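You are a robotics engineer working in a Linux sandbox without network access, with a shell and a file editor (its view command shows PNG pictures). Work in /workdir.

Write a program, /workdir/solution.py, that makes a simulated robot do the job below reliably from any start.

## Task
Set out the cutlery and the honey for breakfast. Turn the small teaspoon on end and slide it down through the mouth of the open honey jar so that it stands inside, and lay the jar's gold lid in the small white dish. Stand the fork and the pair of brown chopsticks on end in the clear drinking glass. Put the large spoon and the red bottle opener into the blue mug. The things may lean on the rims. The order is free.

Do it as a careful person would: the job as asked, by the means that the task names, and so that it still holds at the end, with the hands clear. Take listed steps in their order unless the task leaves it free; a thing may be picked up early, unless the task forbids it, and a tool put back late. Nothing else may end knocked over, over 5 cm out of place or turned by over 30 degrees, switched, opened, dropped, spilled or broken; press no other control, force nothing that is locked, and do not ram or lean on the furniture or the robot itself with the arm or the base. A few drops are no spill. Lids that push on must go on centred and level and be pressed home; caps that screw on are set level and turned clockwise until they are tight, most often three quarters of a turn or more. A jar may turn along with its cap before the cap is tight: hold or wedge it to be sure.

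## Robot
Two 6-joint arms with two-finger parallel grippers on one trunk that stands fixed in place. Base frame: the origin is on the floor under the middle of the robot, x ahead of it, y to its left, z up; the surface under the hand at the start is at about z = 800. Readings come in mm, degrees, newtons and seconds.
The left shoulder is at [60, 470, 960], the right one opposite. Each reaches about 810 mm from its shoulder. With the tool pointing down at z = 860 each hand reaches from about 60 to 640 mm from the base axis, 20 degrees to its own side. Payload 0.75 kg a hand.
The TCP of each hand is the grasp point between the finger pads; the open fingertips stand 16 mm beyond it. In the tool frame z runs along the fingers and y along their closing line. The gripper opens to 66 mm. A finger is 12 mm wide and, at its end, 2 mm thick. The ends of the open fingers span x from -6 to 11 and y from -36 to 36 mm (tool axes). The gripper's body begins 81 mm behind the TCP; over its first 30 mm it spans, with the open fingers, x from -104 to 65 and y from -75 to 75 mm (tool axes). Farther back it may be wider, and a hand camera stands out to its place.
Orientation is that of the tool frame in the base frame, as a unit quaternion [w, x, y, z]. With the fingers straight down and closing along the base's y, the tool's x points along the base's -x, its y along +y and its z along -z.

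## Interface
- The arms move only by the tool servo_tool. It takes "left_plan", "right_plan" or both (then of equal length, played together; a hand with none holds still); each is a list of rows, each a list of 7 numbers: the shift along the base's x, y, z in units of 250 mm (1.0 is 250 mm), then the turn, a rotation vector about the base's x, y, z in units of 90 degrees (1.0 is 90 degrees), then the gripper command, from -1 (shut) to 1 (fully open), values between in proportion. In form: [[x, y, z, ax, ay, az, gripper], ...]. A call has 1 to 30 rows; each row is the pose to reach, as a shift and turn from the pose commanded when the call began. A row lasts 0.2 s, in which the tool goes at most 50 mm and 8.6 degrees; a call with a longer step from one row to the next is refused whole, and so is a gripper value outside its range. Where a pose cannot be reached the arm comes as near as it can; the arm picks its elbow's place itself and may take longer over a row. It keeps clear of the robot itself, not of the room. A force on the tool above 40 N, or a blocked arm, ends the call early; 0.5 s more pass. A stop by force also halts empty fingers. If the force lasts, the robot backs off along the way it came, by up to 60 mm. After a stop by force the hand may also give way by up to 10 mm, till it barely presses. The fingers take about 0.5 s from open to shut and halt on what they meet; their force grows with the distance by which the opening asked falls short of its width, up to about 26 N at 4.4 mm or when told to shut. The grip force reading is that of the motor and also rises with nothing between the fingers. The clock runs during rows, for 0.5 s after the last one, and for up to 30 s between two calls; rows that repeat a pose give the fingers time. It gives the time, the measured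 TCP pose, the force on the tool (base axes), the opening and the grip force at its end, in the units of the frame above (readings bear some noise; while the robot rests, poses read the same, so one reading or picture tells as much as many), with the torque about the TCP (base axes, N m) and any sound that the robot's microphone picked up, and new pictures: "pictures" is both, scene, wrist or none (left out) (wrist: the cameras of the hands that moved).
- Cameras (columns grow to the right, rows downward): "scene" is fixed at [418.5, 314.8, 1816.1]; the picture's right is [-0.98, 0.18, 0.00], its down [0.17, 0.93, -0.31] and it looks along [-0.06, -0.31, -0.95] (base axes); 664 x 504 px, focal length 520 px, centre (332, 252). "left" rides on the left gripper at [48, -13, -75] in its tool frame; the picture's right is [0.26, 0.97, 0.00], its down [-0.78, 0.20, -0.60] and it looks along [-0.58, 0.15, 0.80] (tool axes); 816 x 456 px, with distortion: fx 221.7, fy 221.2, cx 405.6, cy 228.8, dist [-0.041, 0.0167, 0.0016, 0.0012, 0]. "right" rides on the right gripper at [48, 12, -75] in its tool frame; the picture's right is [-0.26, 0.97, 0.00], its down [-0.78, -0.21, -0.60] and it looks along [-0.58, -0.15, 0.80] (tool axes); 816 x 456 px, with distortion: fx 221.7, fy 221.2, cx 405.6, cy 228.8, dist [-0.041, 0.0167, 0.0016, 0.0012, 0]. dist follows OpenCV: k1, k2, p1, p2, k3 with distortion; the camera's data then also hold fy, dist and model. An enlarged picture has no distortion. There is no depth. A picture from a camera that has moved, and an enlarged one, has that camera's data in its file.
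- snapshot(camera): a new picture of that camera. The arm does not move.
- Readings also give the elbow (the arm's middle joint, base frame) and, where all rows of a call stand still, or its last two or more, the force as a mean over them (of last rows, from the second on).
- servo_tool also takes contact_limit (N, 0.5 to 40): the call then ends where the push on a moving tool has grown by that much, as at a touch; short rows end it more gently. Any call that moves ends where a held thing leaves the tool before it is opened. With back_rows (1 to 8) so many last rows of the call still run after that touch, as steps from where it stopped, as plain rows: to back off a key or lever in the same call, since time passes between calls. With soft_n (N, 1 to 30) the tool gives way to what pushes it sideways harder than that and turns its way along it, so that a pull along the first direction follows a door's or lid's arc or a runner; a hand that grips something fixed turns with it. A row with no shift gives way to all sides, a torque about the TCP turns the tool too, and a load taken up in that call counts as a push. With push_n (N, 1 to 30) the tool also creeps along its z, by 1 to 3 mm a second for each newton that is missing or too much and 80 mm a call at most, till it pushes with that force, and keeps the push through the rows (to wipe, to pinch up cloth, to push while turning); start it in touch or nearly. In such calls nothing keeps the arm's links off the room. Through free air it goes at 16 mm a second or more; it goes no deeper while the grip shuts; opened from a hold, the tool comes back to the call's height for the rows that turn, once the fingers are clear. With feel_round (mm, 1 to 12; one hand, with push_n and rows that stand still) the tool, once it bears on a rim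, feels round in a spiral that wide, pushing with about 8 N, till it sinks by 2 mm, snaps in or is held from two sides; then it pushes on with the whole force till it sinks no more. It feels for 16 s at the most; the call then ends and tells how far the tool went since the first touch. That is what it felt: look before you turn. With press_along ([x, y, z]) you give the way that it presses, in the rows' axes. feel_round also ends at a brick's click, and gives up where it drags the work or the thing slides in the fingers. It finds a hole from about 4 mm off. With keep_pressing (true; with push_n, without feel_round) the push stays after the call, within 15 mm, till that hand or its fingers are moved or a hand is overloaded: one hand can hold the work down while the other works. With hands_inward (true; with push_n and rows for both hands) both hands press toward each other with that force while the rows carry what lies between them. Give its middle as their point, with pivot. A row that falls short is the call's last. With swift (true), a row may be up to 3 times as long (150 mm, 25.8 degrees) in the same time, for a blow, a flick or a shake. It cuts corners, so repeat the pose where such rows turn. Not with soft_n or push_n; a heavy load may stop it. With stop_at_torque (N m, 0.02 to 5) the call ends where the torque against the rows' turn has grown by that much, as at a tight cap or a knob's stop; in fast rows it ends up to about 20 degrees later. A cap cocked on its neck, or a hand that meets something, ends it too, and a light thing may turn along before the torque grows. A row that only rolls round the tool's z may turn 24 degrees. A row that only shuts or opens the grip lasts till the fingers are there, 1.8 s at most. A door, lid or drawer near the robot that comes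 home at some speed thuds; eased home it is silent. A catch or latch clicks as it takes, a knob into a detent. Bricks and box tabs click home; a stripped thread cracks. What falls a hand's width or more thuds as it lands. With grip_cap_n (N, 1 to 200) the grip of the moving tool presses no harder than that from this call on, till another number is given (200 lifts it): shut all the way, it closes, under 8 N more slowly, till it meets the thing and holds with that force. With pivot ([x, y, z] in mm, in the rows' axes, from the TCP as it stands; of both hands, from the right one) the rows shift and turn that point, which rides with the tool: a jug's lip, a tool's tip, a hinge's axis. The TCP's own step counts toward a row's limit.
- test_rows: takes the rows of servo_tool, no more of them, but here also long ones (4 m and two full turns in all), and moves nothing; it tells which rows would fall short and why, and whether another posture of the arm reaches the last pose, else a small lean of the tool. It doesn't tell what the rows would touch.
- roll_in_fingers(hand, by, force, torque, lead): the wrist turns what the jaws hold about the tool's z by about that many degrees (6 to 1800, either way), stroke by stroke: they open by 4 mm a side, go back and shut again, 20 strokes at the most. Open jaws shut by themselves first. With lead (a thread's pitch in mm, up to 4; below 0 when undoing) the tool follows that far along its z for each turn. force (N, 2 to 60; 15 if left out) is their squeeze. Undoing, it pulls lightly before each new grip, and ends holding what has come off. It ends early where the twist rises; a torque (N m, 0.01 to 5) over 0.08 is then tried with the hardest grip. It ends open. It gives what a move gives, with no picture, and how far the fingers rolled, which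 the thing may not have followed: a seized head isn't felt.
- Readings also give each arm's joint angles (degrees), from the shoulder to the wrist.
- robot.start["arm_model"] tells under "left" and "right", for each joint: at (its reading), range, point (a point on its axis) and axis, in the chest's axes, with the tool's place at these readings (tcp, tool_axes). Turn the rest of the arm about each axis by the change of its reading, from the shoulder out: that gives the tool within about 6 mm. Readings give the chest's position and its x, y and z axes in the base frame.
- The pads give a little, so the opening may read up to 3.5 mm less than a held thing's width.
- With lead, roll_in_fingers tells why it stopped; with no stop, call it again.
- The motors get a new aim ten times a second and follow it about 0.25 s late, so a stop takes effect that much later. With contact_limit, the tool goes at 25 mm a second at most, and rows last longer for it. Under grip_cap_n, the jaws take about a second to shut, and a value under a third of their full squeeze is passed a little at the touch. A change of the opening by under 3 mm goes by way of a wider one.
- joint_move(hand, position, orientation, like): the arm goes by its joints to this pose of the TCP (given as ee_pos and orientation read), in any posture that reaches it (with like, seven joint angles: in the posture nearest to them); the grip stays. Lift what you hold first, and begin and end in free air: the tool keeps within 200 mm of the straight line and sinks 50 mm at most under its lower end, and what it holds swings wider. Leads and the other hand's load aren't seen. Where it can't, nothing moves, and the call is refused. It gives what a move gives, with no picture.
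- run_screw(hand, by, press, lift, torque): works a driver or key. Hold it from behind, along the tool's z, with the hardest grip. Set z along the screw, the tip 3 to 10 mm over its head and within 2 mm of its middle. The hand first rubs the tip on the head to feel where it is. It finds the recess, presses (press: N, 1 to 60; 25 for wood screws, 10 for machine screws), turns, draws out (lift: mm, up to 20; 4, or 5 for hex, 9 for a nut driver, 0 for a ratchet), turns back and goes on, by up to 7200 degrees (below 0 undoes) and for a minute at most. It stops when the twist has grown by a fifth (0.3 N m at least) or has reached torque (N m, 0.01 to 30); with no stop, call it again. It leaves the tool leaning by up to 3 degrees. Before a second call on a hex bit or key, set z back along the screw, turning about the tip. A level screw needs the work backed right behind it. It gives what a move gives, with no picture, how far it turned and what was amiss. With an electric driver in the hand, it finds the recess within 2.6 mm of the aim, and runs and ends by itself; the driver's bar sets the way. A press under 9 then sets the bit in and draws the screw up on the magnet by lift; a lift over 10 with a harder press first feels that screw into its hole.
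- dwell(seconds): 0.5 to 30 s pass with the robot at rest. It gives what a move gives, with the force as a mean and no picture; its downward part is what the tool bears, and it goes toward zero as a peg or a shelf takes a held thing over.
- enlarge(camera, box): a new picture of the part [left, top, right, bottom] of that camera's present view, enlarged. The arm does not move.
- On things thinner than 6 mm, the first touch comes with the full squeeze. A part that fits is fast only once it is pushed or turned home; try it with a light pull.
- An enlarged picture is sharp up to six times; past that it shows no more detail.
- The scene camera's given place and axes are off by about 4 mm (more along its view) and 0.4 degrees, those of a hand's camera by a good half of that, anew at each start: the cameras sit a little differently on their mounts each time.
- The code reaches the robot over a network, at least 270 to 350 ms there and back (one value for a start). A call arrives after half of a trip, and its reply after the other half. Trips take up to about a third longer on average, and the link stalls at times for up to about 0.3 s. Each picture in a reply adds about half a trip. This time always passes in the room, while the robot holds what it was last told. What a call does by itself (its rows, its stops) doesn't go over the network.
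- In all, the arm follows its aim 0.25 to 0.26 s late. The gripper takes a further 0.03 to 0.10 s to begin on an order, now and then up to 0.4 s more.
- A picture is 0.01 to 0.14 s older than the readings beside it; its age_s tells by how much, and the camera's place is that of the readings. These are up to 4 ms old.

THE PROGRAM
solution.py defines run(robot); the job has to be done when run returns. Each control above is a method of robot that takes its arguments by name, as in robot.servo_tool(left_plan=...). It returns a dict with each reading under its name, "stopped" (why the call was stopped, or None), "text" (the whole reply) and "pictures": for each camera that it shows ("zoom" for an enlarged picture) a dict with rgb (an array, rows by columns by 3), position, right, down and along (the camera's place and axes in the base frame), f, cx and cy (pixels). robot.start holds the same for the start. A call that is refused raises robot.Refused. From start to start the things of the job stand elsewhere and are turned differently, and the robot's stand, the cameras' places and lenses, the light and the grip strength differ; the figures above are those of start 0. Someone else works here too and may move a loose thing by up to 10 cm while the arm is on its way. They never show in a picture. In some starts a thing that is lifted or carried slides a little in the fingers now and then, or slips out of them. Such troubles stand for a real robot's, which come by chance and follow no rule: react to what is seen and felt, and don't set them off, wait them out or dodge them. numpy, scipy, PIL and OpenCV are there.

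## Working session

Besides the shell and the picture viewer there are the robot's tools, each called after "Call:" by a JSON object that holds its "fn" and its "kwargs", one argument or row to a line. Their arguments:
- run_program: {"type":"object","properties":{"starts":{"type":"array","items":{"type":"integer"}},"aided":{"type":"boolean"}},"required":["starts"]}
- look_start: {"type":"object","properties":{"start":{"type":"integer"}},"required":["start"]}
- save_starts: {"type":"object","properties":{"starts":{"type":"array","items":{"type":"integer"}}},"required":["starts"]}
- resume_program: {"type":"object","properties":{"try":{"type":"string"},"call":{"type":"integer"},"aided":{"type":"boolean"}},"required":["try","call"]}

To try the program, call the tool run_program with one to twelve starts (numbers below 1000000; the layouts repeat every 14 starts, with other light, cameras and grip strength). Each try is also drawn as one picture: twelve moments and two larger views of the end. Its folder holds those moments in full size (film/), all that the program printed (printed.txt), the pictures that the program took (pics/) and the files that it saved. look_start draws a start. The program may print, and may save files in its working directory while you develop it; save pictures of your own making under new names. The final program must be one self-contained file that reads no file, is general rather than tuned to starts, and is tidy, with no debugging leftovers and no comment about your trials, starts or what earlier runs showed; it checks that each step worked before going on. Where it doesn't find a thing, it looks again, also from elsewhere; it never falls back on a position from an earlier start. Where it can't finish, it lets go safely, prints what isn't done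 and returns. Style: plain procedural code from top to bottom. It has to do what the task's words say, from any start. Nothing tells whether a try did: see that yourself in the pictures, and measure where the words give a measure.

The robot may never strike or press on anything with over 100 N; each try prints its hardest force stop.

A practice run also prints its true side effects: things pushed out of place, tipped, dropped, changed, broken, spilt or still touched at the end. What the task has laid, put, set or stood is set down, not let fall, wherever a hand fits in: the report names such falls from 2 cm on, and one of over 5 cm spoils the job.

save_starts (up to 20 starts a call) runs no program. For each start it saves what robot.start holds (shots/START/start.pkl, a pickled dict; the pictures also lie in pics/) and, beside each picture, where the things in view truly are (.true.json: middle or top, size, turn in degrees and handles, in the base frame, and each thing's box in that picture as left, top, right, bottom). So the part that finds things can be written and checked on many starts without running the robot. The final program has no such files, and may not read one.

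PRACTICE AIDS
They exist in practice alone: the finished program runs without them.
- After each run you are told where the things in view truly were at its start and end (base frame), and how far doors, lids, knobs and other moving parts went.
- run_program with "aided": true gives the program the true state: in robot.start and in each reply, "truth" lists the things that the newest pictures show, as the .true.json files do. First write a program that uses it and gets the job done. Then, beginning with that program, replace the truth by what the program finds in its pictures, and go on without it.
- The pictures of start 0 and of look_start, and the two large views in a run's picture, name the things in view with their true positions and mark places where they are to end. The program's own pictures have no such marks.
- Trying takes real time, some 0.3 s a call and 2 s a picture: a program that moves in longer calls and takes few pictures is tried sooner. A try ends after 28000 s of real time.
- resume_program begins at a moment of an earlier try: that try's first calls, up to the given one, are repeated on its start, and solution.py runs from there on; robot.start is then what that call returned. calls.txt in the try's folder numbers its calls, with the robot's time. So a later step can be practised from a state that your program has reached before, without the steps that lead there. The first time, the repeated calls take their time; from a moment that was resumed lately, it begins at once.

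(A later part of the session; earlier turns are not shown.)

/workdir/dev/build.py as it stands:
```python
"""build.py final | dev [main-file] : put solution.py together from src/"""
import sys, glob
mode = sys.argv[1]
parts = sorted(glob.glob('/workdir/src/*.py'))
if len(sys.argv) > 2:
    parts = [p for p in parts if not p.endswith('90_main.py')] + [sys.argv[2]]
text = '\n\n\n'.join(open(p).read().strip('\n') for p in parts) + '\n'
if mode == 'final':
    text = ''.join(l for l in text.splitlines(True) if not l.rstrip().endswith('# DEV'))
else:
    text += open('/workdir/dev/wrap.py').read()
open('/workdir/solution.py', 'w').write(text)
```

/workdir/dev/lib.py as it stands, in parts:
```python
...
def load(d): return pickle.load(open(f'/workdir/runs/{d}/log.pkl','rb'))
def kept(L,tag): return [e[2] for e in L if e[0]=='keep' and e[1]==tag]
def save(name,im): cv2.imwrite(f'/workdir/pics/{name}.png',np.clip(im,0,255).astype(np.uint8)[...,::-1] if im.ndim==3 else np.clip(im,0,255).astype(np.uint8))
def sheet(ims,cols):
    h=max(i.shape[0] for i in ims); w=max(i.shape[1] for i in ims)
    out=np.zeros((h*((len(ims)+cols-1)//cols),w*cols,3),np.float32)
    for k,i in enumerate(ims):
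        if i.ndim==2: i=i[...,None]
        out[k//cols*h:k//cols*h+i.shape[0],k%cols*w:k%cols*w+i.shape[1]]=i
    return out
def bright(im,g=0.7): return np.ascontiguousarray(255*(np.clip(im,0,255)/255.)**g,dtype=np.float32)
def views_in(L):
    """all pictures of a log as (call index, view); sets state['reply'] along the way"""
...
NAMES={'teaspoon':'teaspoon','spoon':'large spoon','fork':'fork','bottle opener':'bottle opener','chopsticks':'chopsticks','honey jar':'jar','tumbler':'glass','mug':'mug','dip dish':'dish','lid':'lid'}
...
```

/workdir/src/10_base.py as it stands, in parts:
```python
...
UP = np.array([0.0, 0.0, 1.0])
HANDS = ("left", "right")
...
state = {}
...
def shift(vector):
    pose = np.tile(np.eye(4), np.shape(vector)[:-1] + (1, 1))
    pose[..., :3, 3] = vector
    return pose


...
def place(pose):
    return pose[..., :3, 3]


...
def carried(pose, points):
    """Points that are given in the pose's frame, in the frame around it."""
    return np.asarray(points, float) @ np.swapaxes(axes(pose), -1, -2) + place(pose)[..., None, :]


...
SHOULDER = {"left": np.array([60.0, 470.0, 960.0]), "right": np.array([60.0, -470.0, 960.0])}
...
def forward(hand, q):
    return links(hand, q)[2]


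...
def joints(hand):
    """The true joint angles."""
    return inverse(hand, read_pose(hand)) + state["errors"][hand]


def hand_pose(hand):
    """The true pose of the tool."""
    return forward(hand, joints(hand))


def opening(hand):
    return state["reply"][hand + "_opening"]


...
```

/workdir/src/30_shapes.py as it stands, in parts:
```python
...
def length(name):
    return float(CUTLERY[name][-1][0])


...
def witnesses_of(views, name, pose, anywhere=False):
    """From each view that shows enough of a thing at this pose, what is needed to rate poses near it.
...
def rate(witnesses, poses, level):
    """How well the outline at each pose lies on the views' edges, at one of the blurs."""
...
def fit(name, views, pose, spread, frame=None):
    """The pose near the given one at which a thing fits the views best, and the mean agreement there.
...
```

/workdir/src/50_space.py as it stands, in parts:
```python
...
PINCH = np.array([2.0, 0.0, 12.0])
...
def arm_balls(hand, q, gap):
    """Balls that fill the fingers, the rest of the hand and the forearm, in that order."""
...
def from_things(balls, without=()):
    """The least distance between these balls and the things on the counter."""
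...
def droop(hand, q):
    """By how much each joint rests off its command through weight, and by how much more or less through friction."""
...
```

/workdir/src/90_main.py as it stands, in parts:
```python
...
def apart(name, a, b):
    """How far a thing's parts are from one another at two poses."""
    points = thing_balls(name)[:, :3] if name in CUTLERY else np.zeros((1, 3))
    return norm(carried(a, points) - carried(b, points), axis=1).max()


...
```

View /workdir/pics/a.png

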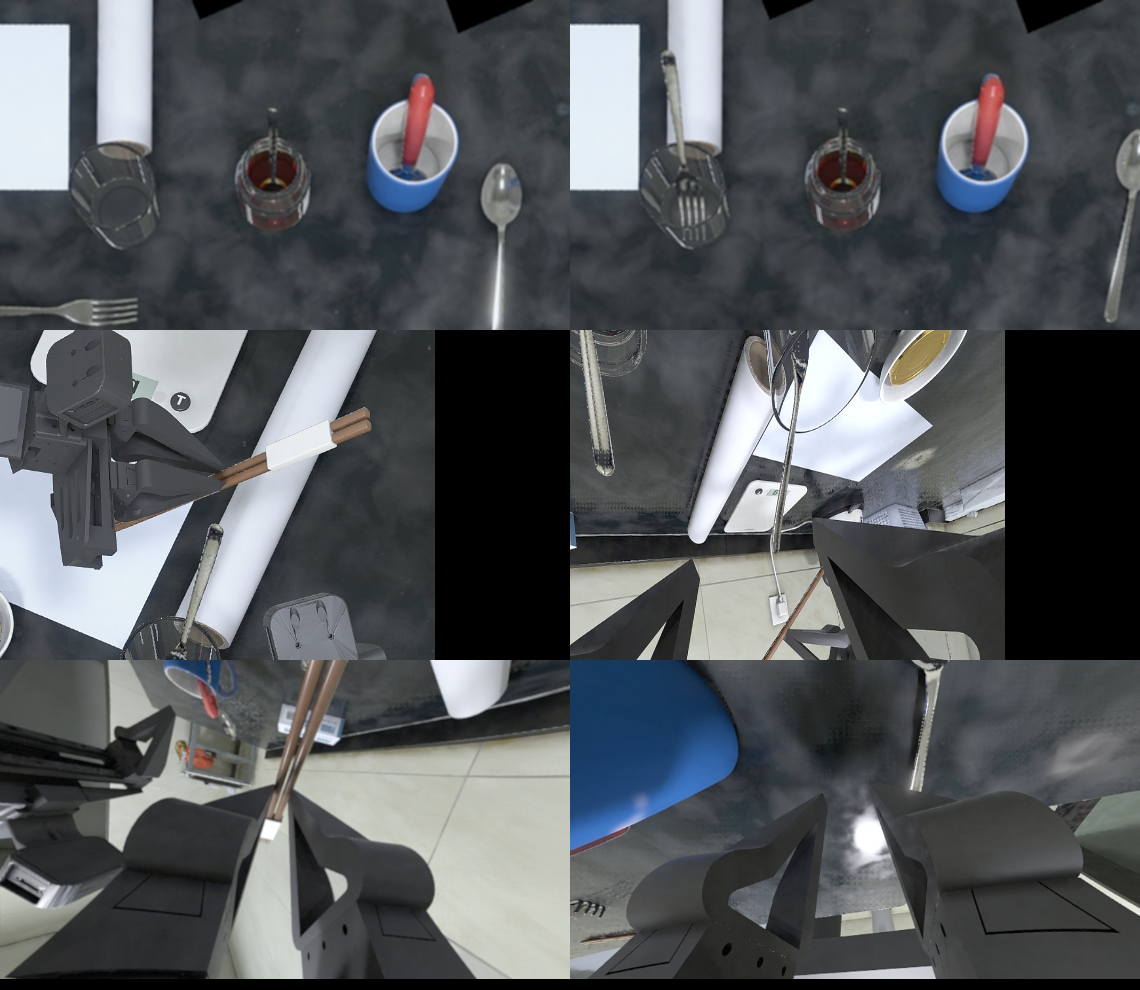

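```bash
cd /workdir; cat > dev/t28.py <<'EOF'
exec(open('/workdir/dev/lib.py').read())
L=load('008_start3'); n=0; state['errors']=kept(L,'errors')[-1]; state['things']=kept(L,'in hand')[-1][5]; state['done']=[]
for e in L[1:]:
    if e[0]=='keep': continue
    n+=1; r=e[2]
    if 'left_ee_pos' in r: state['reply']=r
    if n>=389:
        print(n,e[0],r.get('right_ee_pos'),r.get('right_opening'),r.get('right_wrist_force'),[(t['name'][:3],t['centre']) for t in r.get('truth') or [] if t['name'] in('honey jar','teaspoon') and 'centre' in t],'room %.0f'%from_things(arm_balls('right',joints('right'),opening('right')),['teaspoon']), hand_pose('right')[:3,2].round(2)*100,hand_pose('right')[:3,1].round(2)*100)
V=dict(views_in(L)); save('a',sheet([bright(V[c]['rgb']) for c in (392,400)],2))
for d in ('008_start3','008_start2'):
    L=load(d); F=kept(L,'follow'); E=[]; prev={}
    for h,q,got,aim,slack,gap,err in F:
        if h in prev: E.append(np.r_[norm(place(forward(h,q))-place(forward(h,prev[h]))),place(forward(h,got))-place(forward(h,q)),norm(place(forward(h,q))[:2]-SHOULDER[h][:2])])
        prev[h]=got
    E=np.array(E)
    for lo,hi in((0,1),(1,4),(4,10),(10,40),(40,999)):
        m=(E[:,0]>=lo)&(E[:,0]<hi); print(d,lo,hi,m.sum(),'err pct',np.percentile(norm(E[m,1:4],axis=1),[50,80,95]) if m.any() else '')
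EOF
python3 dev/t28.py
```

```text
389 servo_tool [445.9, -19.3, 911.8] 66.1 [-15.7, -17.5, -1.9] [('tea', [454.0, -6.0, 807.0]), ('hon', [521.0, 34.0, 848.0])] room 30 [  5.  21. -98.] [-98.  20.  -0.]
390 enlarge None None None [('tea', [454.0, -6.0, 807.0]), ('hon', [521.0, 34.0, 848.0])] room 30 [  5.  21. -98.] [-98.  20.  -0.]
391 servo_tool [451.6, -24.0, 848.6] 27.2 [4.5, 6.1, 6.9] [('tea', [454.0, -6.0, 807.0]), ('hon', [521.0, 34.0, 848.0])] room 19 [  4.  21. -98.] [-98.  19.  -0.]
392 snapshot None None None [('tea', [454.0, -6.0, 807.0]), ('hon', [521.0, 34.0, 848.0])] room 19 [  4.  21. -98.] [-98.  19.  -0.]
393 servo_tool [450.5, -24.5, 830.3] 27.2 [-7.4, -8.6, 4.0] [('tea', [454.0, -6.0, 807.0]), ('hon', [521.0, 34.0, 848.0])] room 20 [  3.  19. -98.] [-98.  21.   1.]
394 servo_tool [451.3, -21.8, 830.8] 27.2 [16.4, 16.2, -3.5] [('tea', [454.0, -6.0, 807.0]), ('hon', [521.0, 34.0, 848.0])] room 18 [  5.  20. -98.] [-98.  21.  -0.]
395 servo_tool [451.4, -24.4, 831.0] 27.2 [21.5, 20.5, -5.4] [('tea', [454.0, -6.0, 807.0]), ('hon', [521.0, 34.0, 848.0])] room 20 [  4.  20. -98.] [-98.  21.   1.]
396 servo_tool [452.7, -21.7, 836.7] 27.2 [-13.7, -14.2, -1.3] [('tea', [454.0, -6.0, 807.0]), ('hon', [521.0, 34.0, 848.0])] room 17 [  5.  20. -98.] [-98.  21.  -0.]
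397 servo_tool [452.9, -21.7, 821.2] 27.2 [8.2, 7.3, 10.6] [('tea', [454.0, -6.0, 807.0]), ('hon', [521.0, 34.0, 848.0])] room 17 [  5.  21. -98.] [-98.  20.  -1.]
398 servo_tool [450.8, -20.7, 821.3] 3.8 [-4.3, -4.1, 7.7] [('tea', [453.0, -5.0, 807.0]), ('hon', [521.0, 34.0, 848.0])] room 24 [  5.  21. -98.] [-98.  21.  -0.]
399 servo_tool [453.2, -25.6, 851.1] 3.8 [7.6, 7.6, -6.5] [('tea', [456.0, -11.0, 837.0]), ('hon', [521.0, 34.0, 848.0])] room 25 [  4.  19. -98.] [-98.  21.   0.]
400 snapshot None None None [('tea', [456.0, -11.0, 837.0]), ('hon', [521.0, 34.0, 848.0])] room 25 [  4.  19. -98.] [-98.  21.   0.]
401 servo_tool [483.8, -297.1, 856.3] 3.8 [17.4, 4.7, -5.1] [('tea', [475.0, -285.0, 842.0]), ('hon', [521.0, 34.0, 848.0])] room 99 [-11.  19. -98.] [-87. -50.   0.]
402 servo_tool [482.0, -300.3, 838.5] 3.8 [4.2, 0.6, 5.7] [('tea', [473.0, -288.0, 825.0]), ('hon', [521.0, 34.0, 848.0])] room 99 [-10.  18. -98.] [-86. -51.  -0.]
403 servo_tool [480.4, -298.1, 828.3] 3.8 [-0.2, -0.9, 5.0] [('tea', [471.0, -286.0, 815.0]), ('hon', [521.0, 34.0, 848.0])] room 99 [-10.  18. -98.] [-87. -49.  -0.]
404 servo_tool [481.9, -300.7, 821.9] 3.8 [-16.9, -3.8, 3.6] [('tea', [472.0, -288.0, 808.0]), ('hon', [521.0, 34.0, 848.0])] room 99 [-11.  18. -98.] [-86. -51.   0.]
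405 servo_tool [483.6, -300.5, 821.7] 27.0 [-9.8, -2.1, 1.3] [('tea', [474.0, -288.0, 807.0]), ('hon', [521.0, 34.0, 848.0])] room 99 [-10.  18. -98.] [-86. -51.  -0.]
406 servo_tool [481.2, -301.1, 869.8] 27.0 [-2.0, -0.1, -10.3] [('tea', [474.0, -288.0, 807.0]), ('hon', [521.0, 34.0, 848.0])] room 99 [-11.  17. -98.] [-87. -50.   1.]
407 servo_tool [276.6, -472.9, 1064.2] 65.8 [12.2, 0.1, 6.5] [('tea', [474.0, -288.0, 807.0])] room 99 [ 16.   9. -98.] [-50.  86.  -1.]
008_start3 0 1 24 err pct [2.  3.1 4.6]
008_start3 1 4 42 err pct [1.9 2.3 3.3]
008_start3 4 10 15 err pct [1.4 2.6 4.2]
008_start3 10 40 46 err pct [2.  3.1 7.1]
008_start3 40 999 105 err pct [2.7 4.6 7. ]
008_start2 0 1 24 err pct [1.1 2.2 3.4]
008_start2 1 4 44 err pct [1.8 2.7 5.2]
008_start2 4 10 29 err pct [2.  3.4 5.5]
008_start2 10 40 50 err pct [2.1 3.6 5.1]
008_start2 40 999 153 err pct [2.8 4.3 6.3]
```

View /workdir/pics/a.png

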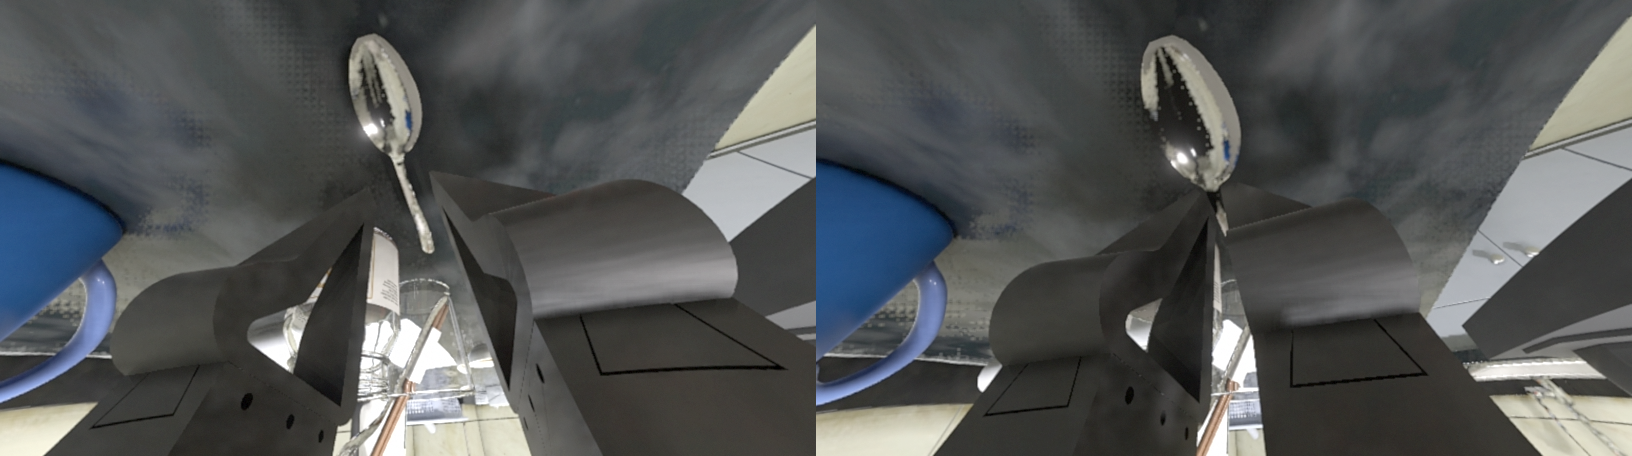

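```bash
cd /workdir; cat > dev/t28.py <<'EOF'
exec(open('/workdir/dev/lib.py').read())
np.set_printoptions(precision=2)
L=load('008_start3'); n=0; state['errors']=kept(L,'errors')[-1]; state['things']=kept(L,'in hand')[0][5]; state['done']=[]; last=None
state['things']={'jar':state['things']['jar']}
for e in L[1:]:
    if e[0]=='keep': continue
    n+=1; r=e[2]
    if 'left_ee_pos' in r: state['reply']=r
    for t in r.get('truth') or []:
        if t['name']=='honey jar' and 'centre' in t:
            if last is not None and norm(np.array(t['centre'])-last)>0.5 or n in(90,91,92,289,290,291,341,342,343,362,363,364,379,380,381):
                B=arm_balls('left',joints('left'),opening('left')); d=np.array([from_things(b[None]) for b in B]); tool=hand_pose('left')
                print(n,t['centre'],t['tilt'],'room %.0f ball %d'%(d.min(),d.argmin()),opening('left'),'rim in tool',carried(inv(tool),[place(state['things']['jar'])+96*UP])[0].round())
            last=np.array(t['centre'])
for d in ('006_start0','006_start1','008_start2','008_start3'):
    L=load(d); F=kept(L,'follow')
    for hand in HANDS:
        R=[(got-err-aim,slack,q) for h,q,got,aim,slack,gap,err in F if h==hand]
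        off,sl,q=map(np.array,zip(*R)); sag,fr=droop(hand,q); out=[]
        for j in range(6):
            A=np.c_[np.ones(len(q)),-(fr*sl)[:,j]]; c=np.linalg.lstsq(A,(off-sag)[:,j],rcond=None)[0]; out.append(np.r_[c,np.median(np.abs(A@c-(off-sag)[:,j]))*1.48])
        print(d,hand[0],len(q),'scale',np.array(out)[:,1],'off',np.array(out)[:,0],'sd',np.array(out)[:,2])
EOF
python3 dev/t28.py
```

```text
90 [509.0, 34.0, 848.0] 0 room 12 ball 20 25.3 rim in tool [ 33. -93. -40.]
91 [509.0, 34.0, 848.0] 0 room 5 ball 20 25.2 rim in tool [ 40. -93. -51.]
92 [509.0, 34.0, 848.0] 0 room 6 ball 20 1.6 rim in tool [ 39. -92. -48.]
289 [509.0, 34.0, 848.0] 0 room 7 ball 20 24.9 rim in tool [ 29. -89. -43.]
290 [509.0, 34.0, 848.0] 0 room -0 ball 20 25.2 rim in tool [ 34. -91. -54.]
291 [509.0, 34.0, 848.0] 0 room -1 ball 20 0.0 rim in tool [ 35. -91. -54.]
341 [509.0, 34.0, 848.0] 0 room 11 ball 20 24.0 rim in tool [ 15. -88. -35.]
342 [509.0, 34.0, 848.0] 0 room 2 ball 20 24.4 rim in tool [ 21. -91. -45.]
343 [509.0, 34.0, 848.0] 0 room 3 ball 20 1.1 rim in tool [ 21. -89. -42.]
346 [513.0, 34.0, 848.0] 0 room 99 ball 0 66.1 rim in tool [-395. -284.  232.]
362 [513.0, 34.0, 848.0] 0 room 10 ball 15 24.7 rim in tool [ 17. -87. -36.]
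363 [513.0, 34.0, 848.0] 0 room 2 ball 20 24.8 rim in tool [ 20. -89. -46.]
364 [513.0, 34.0, 848.0] 0 room 1 ball 20 0.0 rim in tool [ 21. -89. -48.]
367 [515.0, 34.0, 848.0] 0 room 99 ball 0 66.1 rim in tool [-395. -278.  234.]
379 [515.0, 34.0, 848.0] 0 room -1 ball 11 26.2 rim in tool [ 28. -75. -34.]
380 [515.0, 34.0, 848.0] 0 room 1 ball 11 26.0 rim in tool [ 31. -80. -44.]
381 [515.0, 34.0, 848.0] 0 room 0 ball 20 0.0 rim in tool [ 31. -82. -46.]
384 [521.0, 34.0, 848.0] 0 room 99 ball 0 65.8 rim in tool [-396. -278.  234.]
006_start0 l 61 scale [0.23 1.34 1.28 1.07 0.61 0.43] off [-0.12 -0.48  0.31 -0.06  0.27 -0.41] sd [0.17 0.45 0.4  0.21 0.4  0.55]
006_start0 r 63 scale [0.89 1.24 0.83 0.87 0.73 0.8 ] off [-0.04  0.08  0.09 -0.18 -0.02  0.18] sd [0.1  0.28 0.3  0.29 0.3  0.28]
006_start1 l 51 scale [0.78 1.08 1.07 0.65 0.6  0.75] off [ 0.03 -0.08  0.01 -0.    0.03  0.07] sd [0.08 0.12 0.18 0.18 0.2  0.21]
006_start1 r 70 scale [0.9  1.1  0.83 0.55 0.86 0.64] off [-0.05 -0.05  0.04 -0.02 -0.03 -0.01] sd [0.09 0.18 0.19 0.26 0.29 0.33]
008_start2 l 193 scale [0.72 1.09 1.04 0.66 0.45 0.57] off [ 0.02 -0.06  0.09  0.03 -0.02  0.01] sd [0.1  0.17 0.28 0.16 0.23 0.24]
008_start2 r 109 scale [1.05 1.13 0.74 0.45 0.62 0.75] off [ 0.06 -0.02 -0.01 -0.03  0.06  0.07] sd [0.1  0.21 0.22 0.2  0.27 0.27]
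008_start3 l 135 scale [0.63 1.12 1.05 0.62 0.6  0.71] off [-0.02  0.02  0.07  0.   -0.09  0.05] sd [0.1  0.2  0.21 0.26 0.25 0.34]
008_start3 r 99 scale [0.58 1.15 1.07 1.18 0.59 0.89] off [-0.11 -0.25  0.19  0.25 -0.06 -0.25] sd [0.18 0.41 0.37 0.34 0.33 0.37]
```

```bash
cd /workdir; cat > dev/t29.py <<'EOF'
exec(open('/workdir/dev/lib.py').read())
np.set_printoptions(precision=2)
for d in ('006_start1','008_start2','008_start3'):
    L=load(d); F=kept(L,'follow')
    for hand in HANDS:
        R=[(got-err-aim,slack,q,got) for h,q,got,aim,slack,gap,err in F if h==hand]
        off,sl,q,got=map(np.array,zip(*R)); sag,fr=droop(hand,q); out=[]; mv=np.vstack([np.zeros(6),np.diff(got,axis=0)])
        for j in range(6):
            m=(np.abs(mv[:,j])>1)&(np.abs(sl[:,j])>0.99)&(mv[:,j]*sl[:,j]>0)&(forward(hand,q)[:,2,3]>835)
            A=np.c_[np.ones(len(q)),-(fr*sl)[:,j]][m]; y=(off-sag)[m,j]; c=np.linalg.lstsq(A,y,rcond=None)[0]; out.append(np.r_[c,np.median(np.abs(A@c-y))*1.48])
        print(d,hand[0],len(q),'scale',np.array(out)[:,1],'off',np.array(out)[:,0],'sd',np.array(out)[:,2])
np.set_printoptions(precision=1)
# in-hand hypotheses
def centre(name): return [length(name)/2,0,{'teaspoon':7,'large spoon':9,'fork':11,'bottle opener':11.5,'chopsticks':4.3}[name]]
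for d,off in (('008_start2',[-4,-4,0]),('008_start3',[-2,-4.5,0])):
    L=load(d); state['errors']=kept(L,'errors')[-1]
    for name,views,tool,H,pose,things,truth in kept(L,'in hand'):
        if len(views)<2: continue
        t=[x for x in truth if NAMES.get(x['name'])==name and 'centre' in x][0]; out=[]
        out.append(carried(tool@H,[centre(name)])[0]-t['centre']-off)
        for sp in ([3,2,2,2,3,2],[15,2,4,2,22,3]):
            P,s=fit(name,views,tool@H,sp,tool@shift(PINCH)); out+=['| %.2f'%s,carried(P,[centre(name)])[0]-t['centre']-off,'%.0f'%apart(name,P,tool@H)]
        print(name[:5],*out,'each',[round(float(rate([w],P[None],3)[0]),2) for w in witnesses_of(views,name,P)])
        for v in views: v.pop('field',0)
EOF
OMP_NUM_THREADS=1 python3 dev/t29.py
```

```text
006_start1 l 51 scale [0.97 1.06 1.12 0.51 0.74 0.75] off [ 0.08 -0.09  0.03  0.01  0.02  0.07] sd [0.16 0.16 0.15 0.2  0.26 0.32]
006_start1 r 70 scale [0.98 1.05 0.81 0.58 0.82 0.74] off [-0.04 -0.02  0.05 -0.   -0.03 -0.03] sd [0.09 0.19 0.18 0.25 0.31 0.31]
008_start2 l 193 scale [0.59 1.06 0.94 0.52 0.39 0.62] off [-0.01 -0.09  0.11  0.04 -0.01 -0.02] sd [0.14 0.2  0.32 0.16 0.23 0.23]
008_start2 r 109 scale [1.14 1.1  0.71 0.19 0.65 0.76] off [ 0.05 -0.03 -0.01 -0.08  0.07  0.1 ] sd [0.11 0.22 0.26 0.23 0.29 0.31]
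008_start3 l 135 scale [0.72 1.11 1.01 0.65 0.65 0.82] off [-0.01 -0.01  0.11 -0.04 -0.09  0.08] sd [0.1  0.21 0.32 0.23 0.27 0.29]
008_start3 r 99 scale [0.44 1.22 1.28 1.2  0.44 0.84] off [-0.13 -0.25  0.14  0.25 -0.05 -0.23] sd [0.17 0.32 0.39 0.35 0.35 0.44]
teasp [-1.7  0.7  0.2] | 0.25 [-0.6  0.   0.5] 2 | 0.25 [-0.2 -0.   1.3] 2 each [0.35, 0.29, 0.2]
bottl [-2.5  0.3  5.8] | 0.34 [ 1.8 -1.6  1.5] 15 | 0.34 [ 1.9 -2.   1.4] 15 each [0.51, 0.33]
bottl [ 2.4 -2.1  3. ] | 0.35 [ 2.  -1.4  2.8] 1 | 0.35 [ 2.  -1.9  2.9] 1 each [0.51, 0.33]
fork [-0.5  2.1  0.8] | 0.25 [-0.3  2.   0.3] 4 | 0.27 [-1.4  1.2 -5.3] 10 each [0.54, 0.3, 0.18]
fork [-0.6  0.7 -5.7] | 0.28 [-0.4  1.4 -5.7] 3 | 0.28 [-0.3  1.2 -5.5] 2 each [0.5, 0.39, 0.19]
chops [ 0.3  1.7 -0.9] | 0.32 [ 0.4 -0.3 -3. ] 4 | 0.33 [ 1.2 -1.1  2.7] 5 each [0.43, 0.33, 0.31]
large [-2.1  1.5  1.8] | 0.38 [ 1.8 -0.6 -0.2] 9 | 0.39 [ 1.9 -0.5 -0.4] 9 each [0.44, 0.44, 0.35]
chops [ 0.8  0.6 -0.2] | 0.36 [ 1.8 -0.9 -1.2] 3 | 0.36 [ 1.8 -1.  -1.3] 3 each [0.49, 0.33, 0.35]
chops [-0.3  1.3 -1.9] | 0.33 [ 0.9 -0.9  0.4] 7 | 0.34 [ 0.8 -1.1  1.2] 7 each [0.49, 0.36, 0.22]
chops [ 0.8  0.8 -2.3] | 0.33 [ 0.8 -0.4 -2.4] 7 | 0.33 [ 1.1 -1.6  3. ] 9 each [0.43, 0.33, 0.23]
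chops [ 0.9  2.  -2. ] | 0.32 [ 2.  -0.7  1.3] 8 | 0.32 [ 2.  -0.8  1.5] 9 each [0.47, 0.33, 0.24]
chops [-1.3  5.3 -1.7] | 0.08 [ 0.9  1.3 -1.8] 13 | 0.30 [ 1.4 -0.2  1.2] 81 each [0.36, 0.35, 0.45]
bottl [1.4 1.6 1.8] | 0.29 [ 2.6 -1.1  3.9] 6 | 0.29 [ 2.6 -1.   3.8] 6 each [0.39, 0.1, 0.32]
large [0.8 0.6 3.5] | 0.23 [1.8 0.5 2.4] 3 | 0.25 [ 2.  -2.3  1.1] 8 each [0.48, 0.04, 0.25]
fork [-2.9  0.8 -5. ] | 0.17 [-0.9  0.3 -5.3] 10 | 0.17 [-0.8  0.1 -5.2] 10 each [0.47, 0.07, 0.1]
chops [-1.1 -0.3  3.7] | 0.30 [ 2.4 -0.9  8.7] 8 | 0.30 [ 2.4 -0.7  9. ] 8 each [0.57, 0.31, 0.22]
chops [ 5.  -0.1 15.5] | 0.31 [ 4.7 -0.8 16.1] 2 | 0.33 [ 7.1  2.  14.7] 8 each [0.23, 0.31, 0.38]
large [0.7 0.  3.9] | 0.29 [ 1.3 -0.1  1.5] 4 | 0.29 [1.3 0.1 1.5] 4 each [0.53, 0.12, 0.32]
```

```bash
cd /workdir && wc -l src/*.py dev/wrap.py dev/lib.py dev/build.py && cat src/10_base.py
```

```text
  258 src/10_base.py
  125 src/20_calib.py
  176 src/30_shapes.py
  127 src/40_find.py
  221 src/50_space.py
  165 src/60_plan.py
  131 src/70_look.py
  252 src/90_main.py
   52 dev/wrap.py
   86 dev/lib.py
   12 dev/build.py
 1605 total
"""Set out the cutlery and the honey for breakfast.

Lengths are in mm and angles in degrees. A pose is a 4 x 4 matrix; most helpers also take stacks of them.
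"""
import cv2
import numpy as np
from numpy.linalg import inv, norm
from scipy.spatial.distance import cdist
from scipy.spatial.transform import Rotation

TABLE = 800.0
UP = np.array([0.0, 0.0, 1.0])
HANDS = ("left", "right")
OTHER = {"left": "right", "right": "left"}
SIDE = {"left": -1.0, "right": 1.0}

# What the program has learnt so far: the last readings, the calibration, the things' poses.
state = {}
random = np.random.default_rng(0)


# ---------------------------------------------------------------- geometry

def unit(v):
    return np.asarray(v, float) / (norm(v, axis=-1, keepdims=True) + 1e-9)


def heading(degrees):
    a = np.radians(degrees)
    return np.stack([np.cos(a), np.sin(a), 0 * a], -1)


def bearing(v):
    return np.degrees(np.arctan2(v[..., 1], v[..., 0]))


def angle_between(a, b):
    return np.degrees(np.arccos(np.clip(np.sum(unit(a) * unit(b), -1), -1, 1)))


def shift(vector):
    pose = np.tile(np.eye(4), np.shape(vector)[:-1] + (1, 1))
    pose[..., :3, 3] = vector
    return pose


def turn(vector):
    """The pose that turns by a rotation vector."""
    pose = shift(np.zeros(np.shape(vector)))
    pose[..., :3, :3] = Rotation.from_rotvec(np.radians(vector).reshape(-1, 3)).as_matrix().reshape(pose.shape[:-2] + (3, 3))
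    return pose


def spin(axis, degrees):
    """The pose that turns about the x, y or z axis."""
    i, j = {"x": (1, 2), "y": (2, 0), "z": (0, 1)}[axis]
    a = np.radians(degrees)
    pose = np.tile(np.eye(4), np.shape(a) + (1, 1))
    pose[..., i, i] = pose[..., j, j] = np.cos(a)
    pose[..., j, i], pose[..., i, j] = np.sin(a), -np.sin(a)
    return pose


def nudge(x):
    """The pose made of a shift and a rotation vector, six numbers in all."""
    return shift(x[..., :3]) @ turn(x[..., 3:])


def place(pose):
    return pose[..., :3, 3]


def axes(pose):
    return pose[..., :3, :3]


def carried(pose, points):
    """Points that are given in the pose's frame, in the frame around it."""
    return np.asarray(points, float) @ np.swapaxes(axes(pose), -1, -2) + place(pose)[..., None, :]


def turn_between(a, b):
    """Rotation vector that takes the axes of pose a to those of pose b."""
    return Rotation.from_matrix(axes(b) @ np.swapaxes(axes(a), -1, -2)).as_rotvec(degrees=True)


def options(**values):
    """All combinations of the values, as one array under each name."""
    return dict(zip(values, (grid.ravel() for grid in np.meshgrid(*values.values(), indexing="ij"))))


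def search(score, spread, stages, first=1500, count=400):
    """Differential evolution round zero; score(guesses, stage) rates rows of numbers. Gives the best and its score."""
    guesses = np.vstack([0 * spread, random.normal(size=(first, len(spread))) * spread])
    for stage in stages:
        scores = score(guesses, stage)
        best = guesses[np.argsort(-scores)[:count // 10]]
        a, b, c = best[random.integers(len(best), size=(3, count))]
        guesses = np.vstack([best, a + 0.8 * random.random((count, 1)) * (b - c)
                             + 0.04 * spread * random.random((count, 1)) * random.normal(size=a.shape)])
    return best[0], scores.max()


# ---------------------------------------------------------------- arms

SHOULDER = {"left": np.array([60.0, 470.0, 960.0]), "right": np.array([60.0, -470.0, 960.0])}
UPPER_ARM, FOREARM, HAND_LENGTH, ELBOW_BEND = 305.9, 300.0, 200.0, 11.25
FULL_OPENING = 66.0


def tool_pose(position, azimuth, tilt, roll=0.0):
    """Fingers tilted from straight down toward the azimuth; at roll 0 the camera is on the low side."""
    return shift(position) @ spin("z", azimuth) @ spin("y", 180 - np.asarray(tilt)) @ spin("z", roll)


def links(hand, q):
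    """The elbow's place, the wrist's place and the tool's pose at these joint angles."""
    s = SIDE[hand]
    base = spin("z", s * q[..., 0])
    fore = base @ spin("y", q[..., 1] + q[..., 2])
    tool = fore @ spin("z", s * q[..., 3]) @ spin("y", q[..., 4]) @ spin("z", s * q[..., 5])
    elbow = SHOULDER[hand] + UPPER_ARM * (base @ spin("y", q[..., 1] + ELBOW_BEND))[..., :3, 2]
    wrist = elbow + FOREARM * fore[..., :3, 2]
    tool[..., :3, 3] = wrist + HAND_LENGTH * tool[..., :3, 2]
    return elbow, wrist, tool


def forward(hand, q):
    return links(hand, q)[2]


def inverse(hand, tool):
    """Joint angles for a pose of the tool; where it is too far, the elbow comes out straight."""
    s = SIDE[hand]
    w = place(tool) - HAND_LENGTH * tool[..., :3, 2] - SHOULDER[hand]
    bend = np.arccos(np.clip((np.sum(w * w, -1) - UPPER_ARM ** 2 - FOREARM ** 2) / (2 * UPPER_ARM * FOREARM), -1, 1))
    lean = np.degrees(np.arctan2(norm(w[..., :2], axis=-1), w[..., 2])
                      - np.arctan2(FOREARM * np.sin(bend), UPPER_ARM + FOREARM * np.cos(bend)))
    M = spin("y", -lean - np.degrees(bend)) @ spin("z", -bearing(w)) @ tool
    return np.stack([s * bearing(w), lean - ELBOW_BEND, np.degrees(bend) + ELBOW_BEND, s * bearing(M[..., :3, 2]),
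                     np.degrees(np.arccos(np.clip(M[..., 2, 2], -1, 1))), s * bearing(M[..., 2, :2] * [-1, 1])], -1)


def read_pose(hand):
    w, x, y, z = state["reply"][hand + "_orientation"]
    return shift(state["reply"][hand + "_ee_pos"]) @ turn(Rotation.from_quat([x, y, z, w]).as_rotvec(degrees=True))


def joints(hand):
    """The true joint angles."""
    return inverse(hand, read_pose(hand)) + state["errors"][hand]


def hand_pose(hand):
    """The true pose of the tool."""
    return forward(hand, joints(hand))


def opening(hand):
    return state["reply"][hand + "_opening"]


def arms_as_read():
    return {hand: (inverse(hand, read_pose(hand)), opening(hand)) for hand in HANDS}


# ---------------------------------------------------------------- cameras

def view_of(picture, camera):
    """A picture with all that is needed to place its camera, whose axes are right, down and along."""
    view = {key: picture[key] for key in ("rgb", "f", "cx", "cy")}
    mount = shift(picture["position"])
    mount[:3, :3] = np.array([picture["right"], picture["down"], picture["along"]]).T
    return dict(view, camera=camera, fy=picture.get("fy", picture["f"]), dist=picture.get("dist"), arms=arms_as_read(),
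                mount=inv(read_pose(camera)) @ mount if camera in HANDS else mount)


def camera_pose(view, errors=None):
    """The true pose of a view's camera."""
    errors, camera = errors or state["errors"], view["camera"]
    mount = view["mount"] @ nudge(errors[camera + " camera"])
    return forward(camera, view["arms"][camera][0] + errors[camera]) @ mount if camera in HANDS else mount


def project(view, points, eye=None):
    """Pixels (column, row) at which points appear."""
    eye = camera_pose(view) if eye is None else eye
    d = (np.asarray(points) - place(eye)) @ axes(eye)
    z = np.maximum(d[..., 2], 1e-3)
    x, y = np.clip(d[..., 0] / z, -2.6, 2.6), np.clip(d[..., 1] / z, -2.6, 2.6)
    if view["dist"] is not None:
        k1, k2, p1, p2, k3 = view["dist"]
        r = x * x + y * y
        g = 1 + r * (k1 + r * (k2 + r * k3))
        x, y = x * g + 2 * p1 * x * y + p2 * (r + 2 * x * x), y * g + p1 * (r + 2 * y * y) + 2 * p2 * x * y
    return np.stack([view["cx"] - 0.5 + view["f"] * x, view["cy"] - 0.5 + view["fy"] * y], -1)


def hit_table(eye, rays):
    """Where rays, given in a camera's axes, meet the counter."""
    d = rays @ axes(eye).T
    return place(eye) + d * ((TABLE - place(eye)[2]) / np.minimum(d[..., 2], -1e-6))[..., None]


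def shows(view, points, eye=None):
    """Which points lie in the view and are not hidden by the fingers of the camera's own hand."""
    eye = camera_pose(view) if eye is None else eye
    uv = project(view, points, eye)
    seen = np.all((uv >= 0) & (uv <= np.array(view["rgb"].shape[1::-1]) - 1), -1)
    if view["camera"] in HANDS:
        lens, d = place(view["mount"]), (points - place(eye)) @ axes(eye) @ axes(view["mount"]).T
        t = (12 - lens[0]) / np.minimum(d[..., 0], -1e-6)
        y, z = np.abs(lens[1] + t * d[..., 1]) - view["arms"][view["camera"]][1] / 2, lens[2] + t * d[..., 2]
        seen &= ((z > 22 - 0.45 * np.maximum(y, 0)) | ((y < -8) & (z > -45))) & (d @ view["mount"][:3, 2] > 10)
    return seen


def pick(image, uv):
    """An image's values at a 2-d array of pixels; zero outside it."""
    return cv2.remap(image, np.clip(uv, -9, 9999).astype(np.float32), None, cv2.INTER_LINEAR)


def sample(view, points, eye=None):
    """Colours at a 2-d array of points, and which of them the view shows."""
    return pick(view["rgb"], project(view, points, eye)).astype(np.float32), shows(view, points, eye)


def plane(area, step, z=TABLE):
    """Grid of points over the area (x from, x to, y from, y to); rows follow x, columns y."""
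    x, y = np.meshgrid(np.arange(area[0], area[1], step), np.arange(area[2], area[3], step), indexing="ij")
    return np.stack([x, y, np.full(x.shape, z)], -1)


def mosaic(views, points):
    """One picture of the points from several views of the same camera, and which of them it shows."""
    total, weight = np.zeros(points.shape, np.float32), np.zeros(points.shape[:2], np.float32)
    for view in views:
        colours, seen = sample(view, points)
        w = np.minimum(cv2.distanceTransform(seen.astype(np.uint8), cv2.DIST_L1, 3), 20) * (view["f"] / 1000) ** 4
        total += colours * w[..., None]
        weight += w
    return total / np.maximum(weight, 1e-9)[..., None], weight > 0


def snapshot(robot, camera):
    return view_of(robot.snapshot(camera=camera)["pictures"][camera], camera)


def close_up(robot, camera, points):
    """Enlarged picture round the points."""
    whole = dict(state["lenses"][camera], arms=arms_as_read())
    size = np.array(whole["rgb"].shape[1::-1])
    uv = np.clip(project(whole, points).reshape(-1, 2), 0, size)
    low, high = uv.min(0), uv.max(0)
    half = np.clip(np.max((high - low) / size), 1 / 6, 1) * size / 2
    middle = np.clip((low + high) / 2, half, size - half)
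    box = [int(round(v)) for v in np.r_[middle - half, middle + half]]
    return view_of(robot.enlarge(camera=camera, box=box)["pictures"]["zoom"], camera)
```

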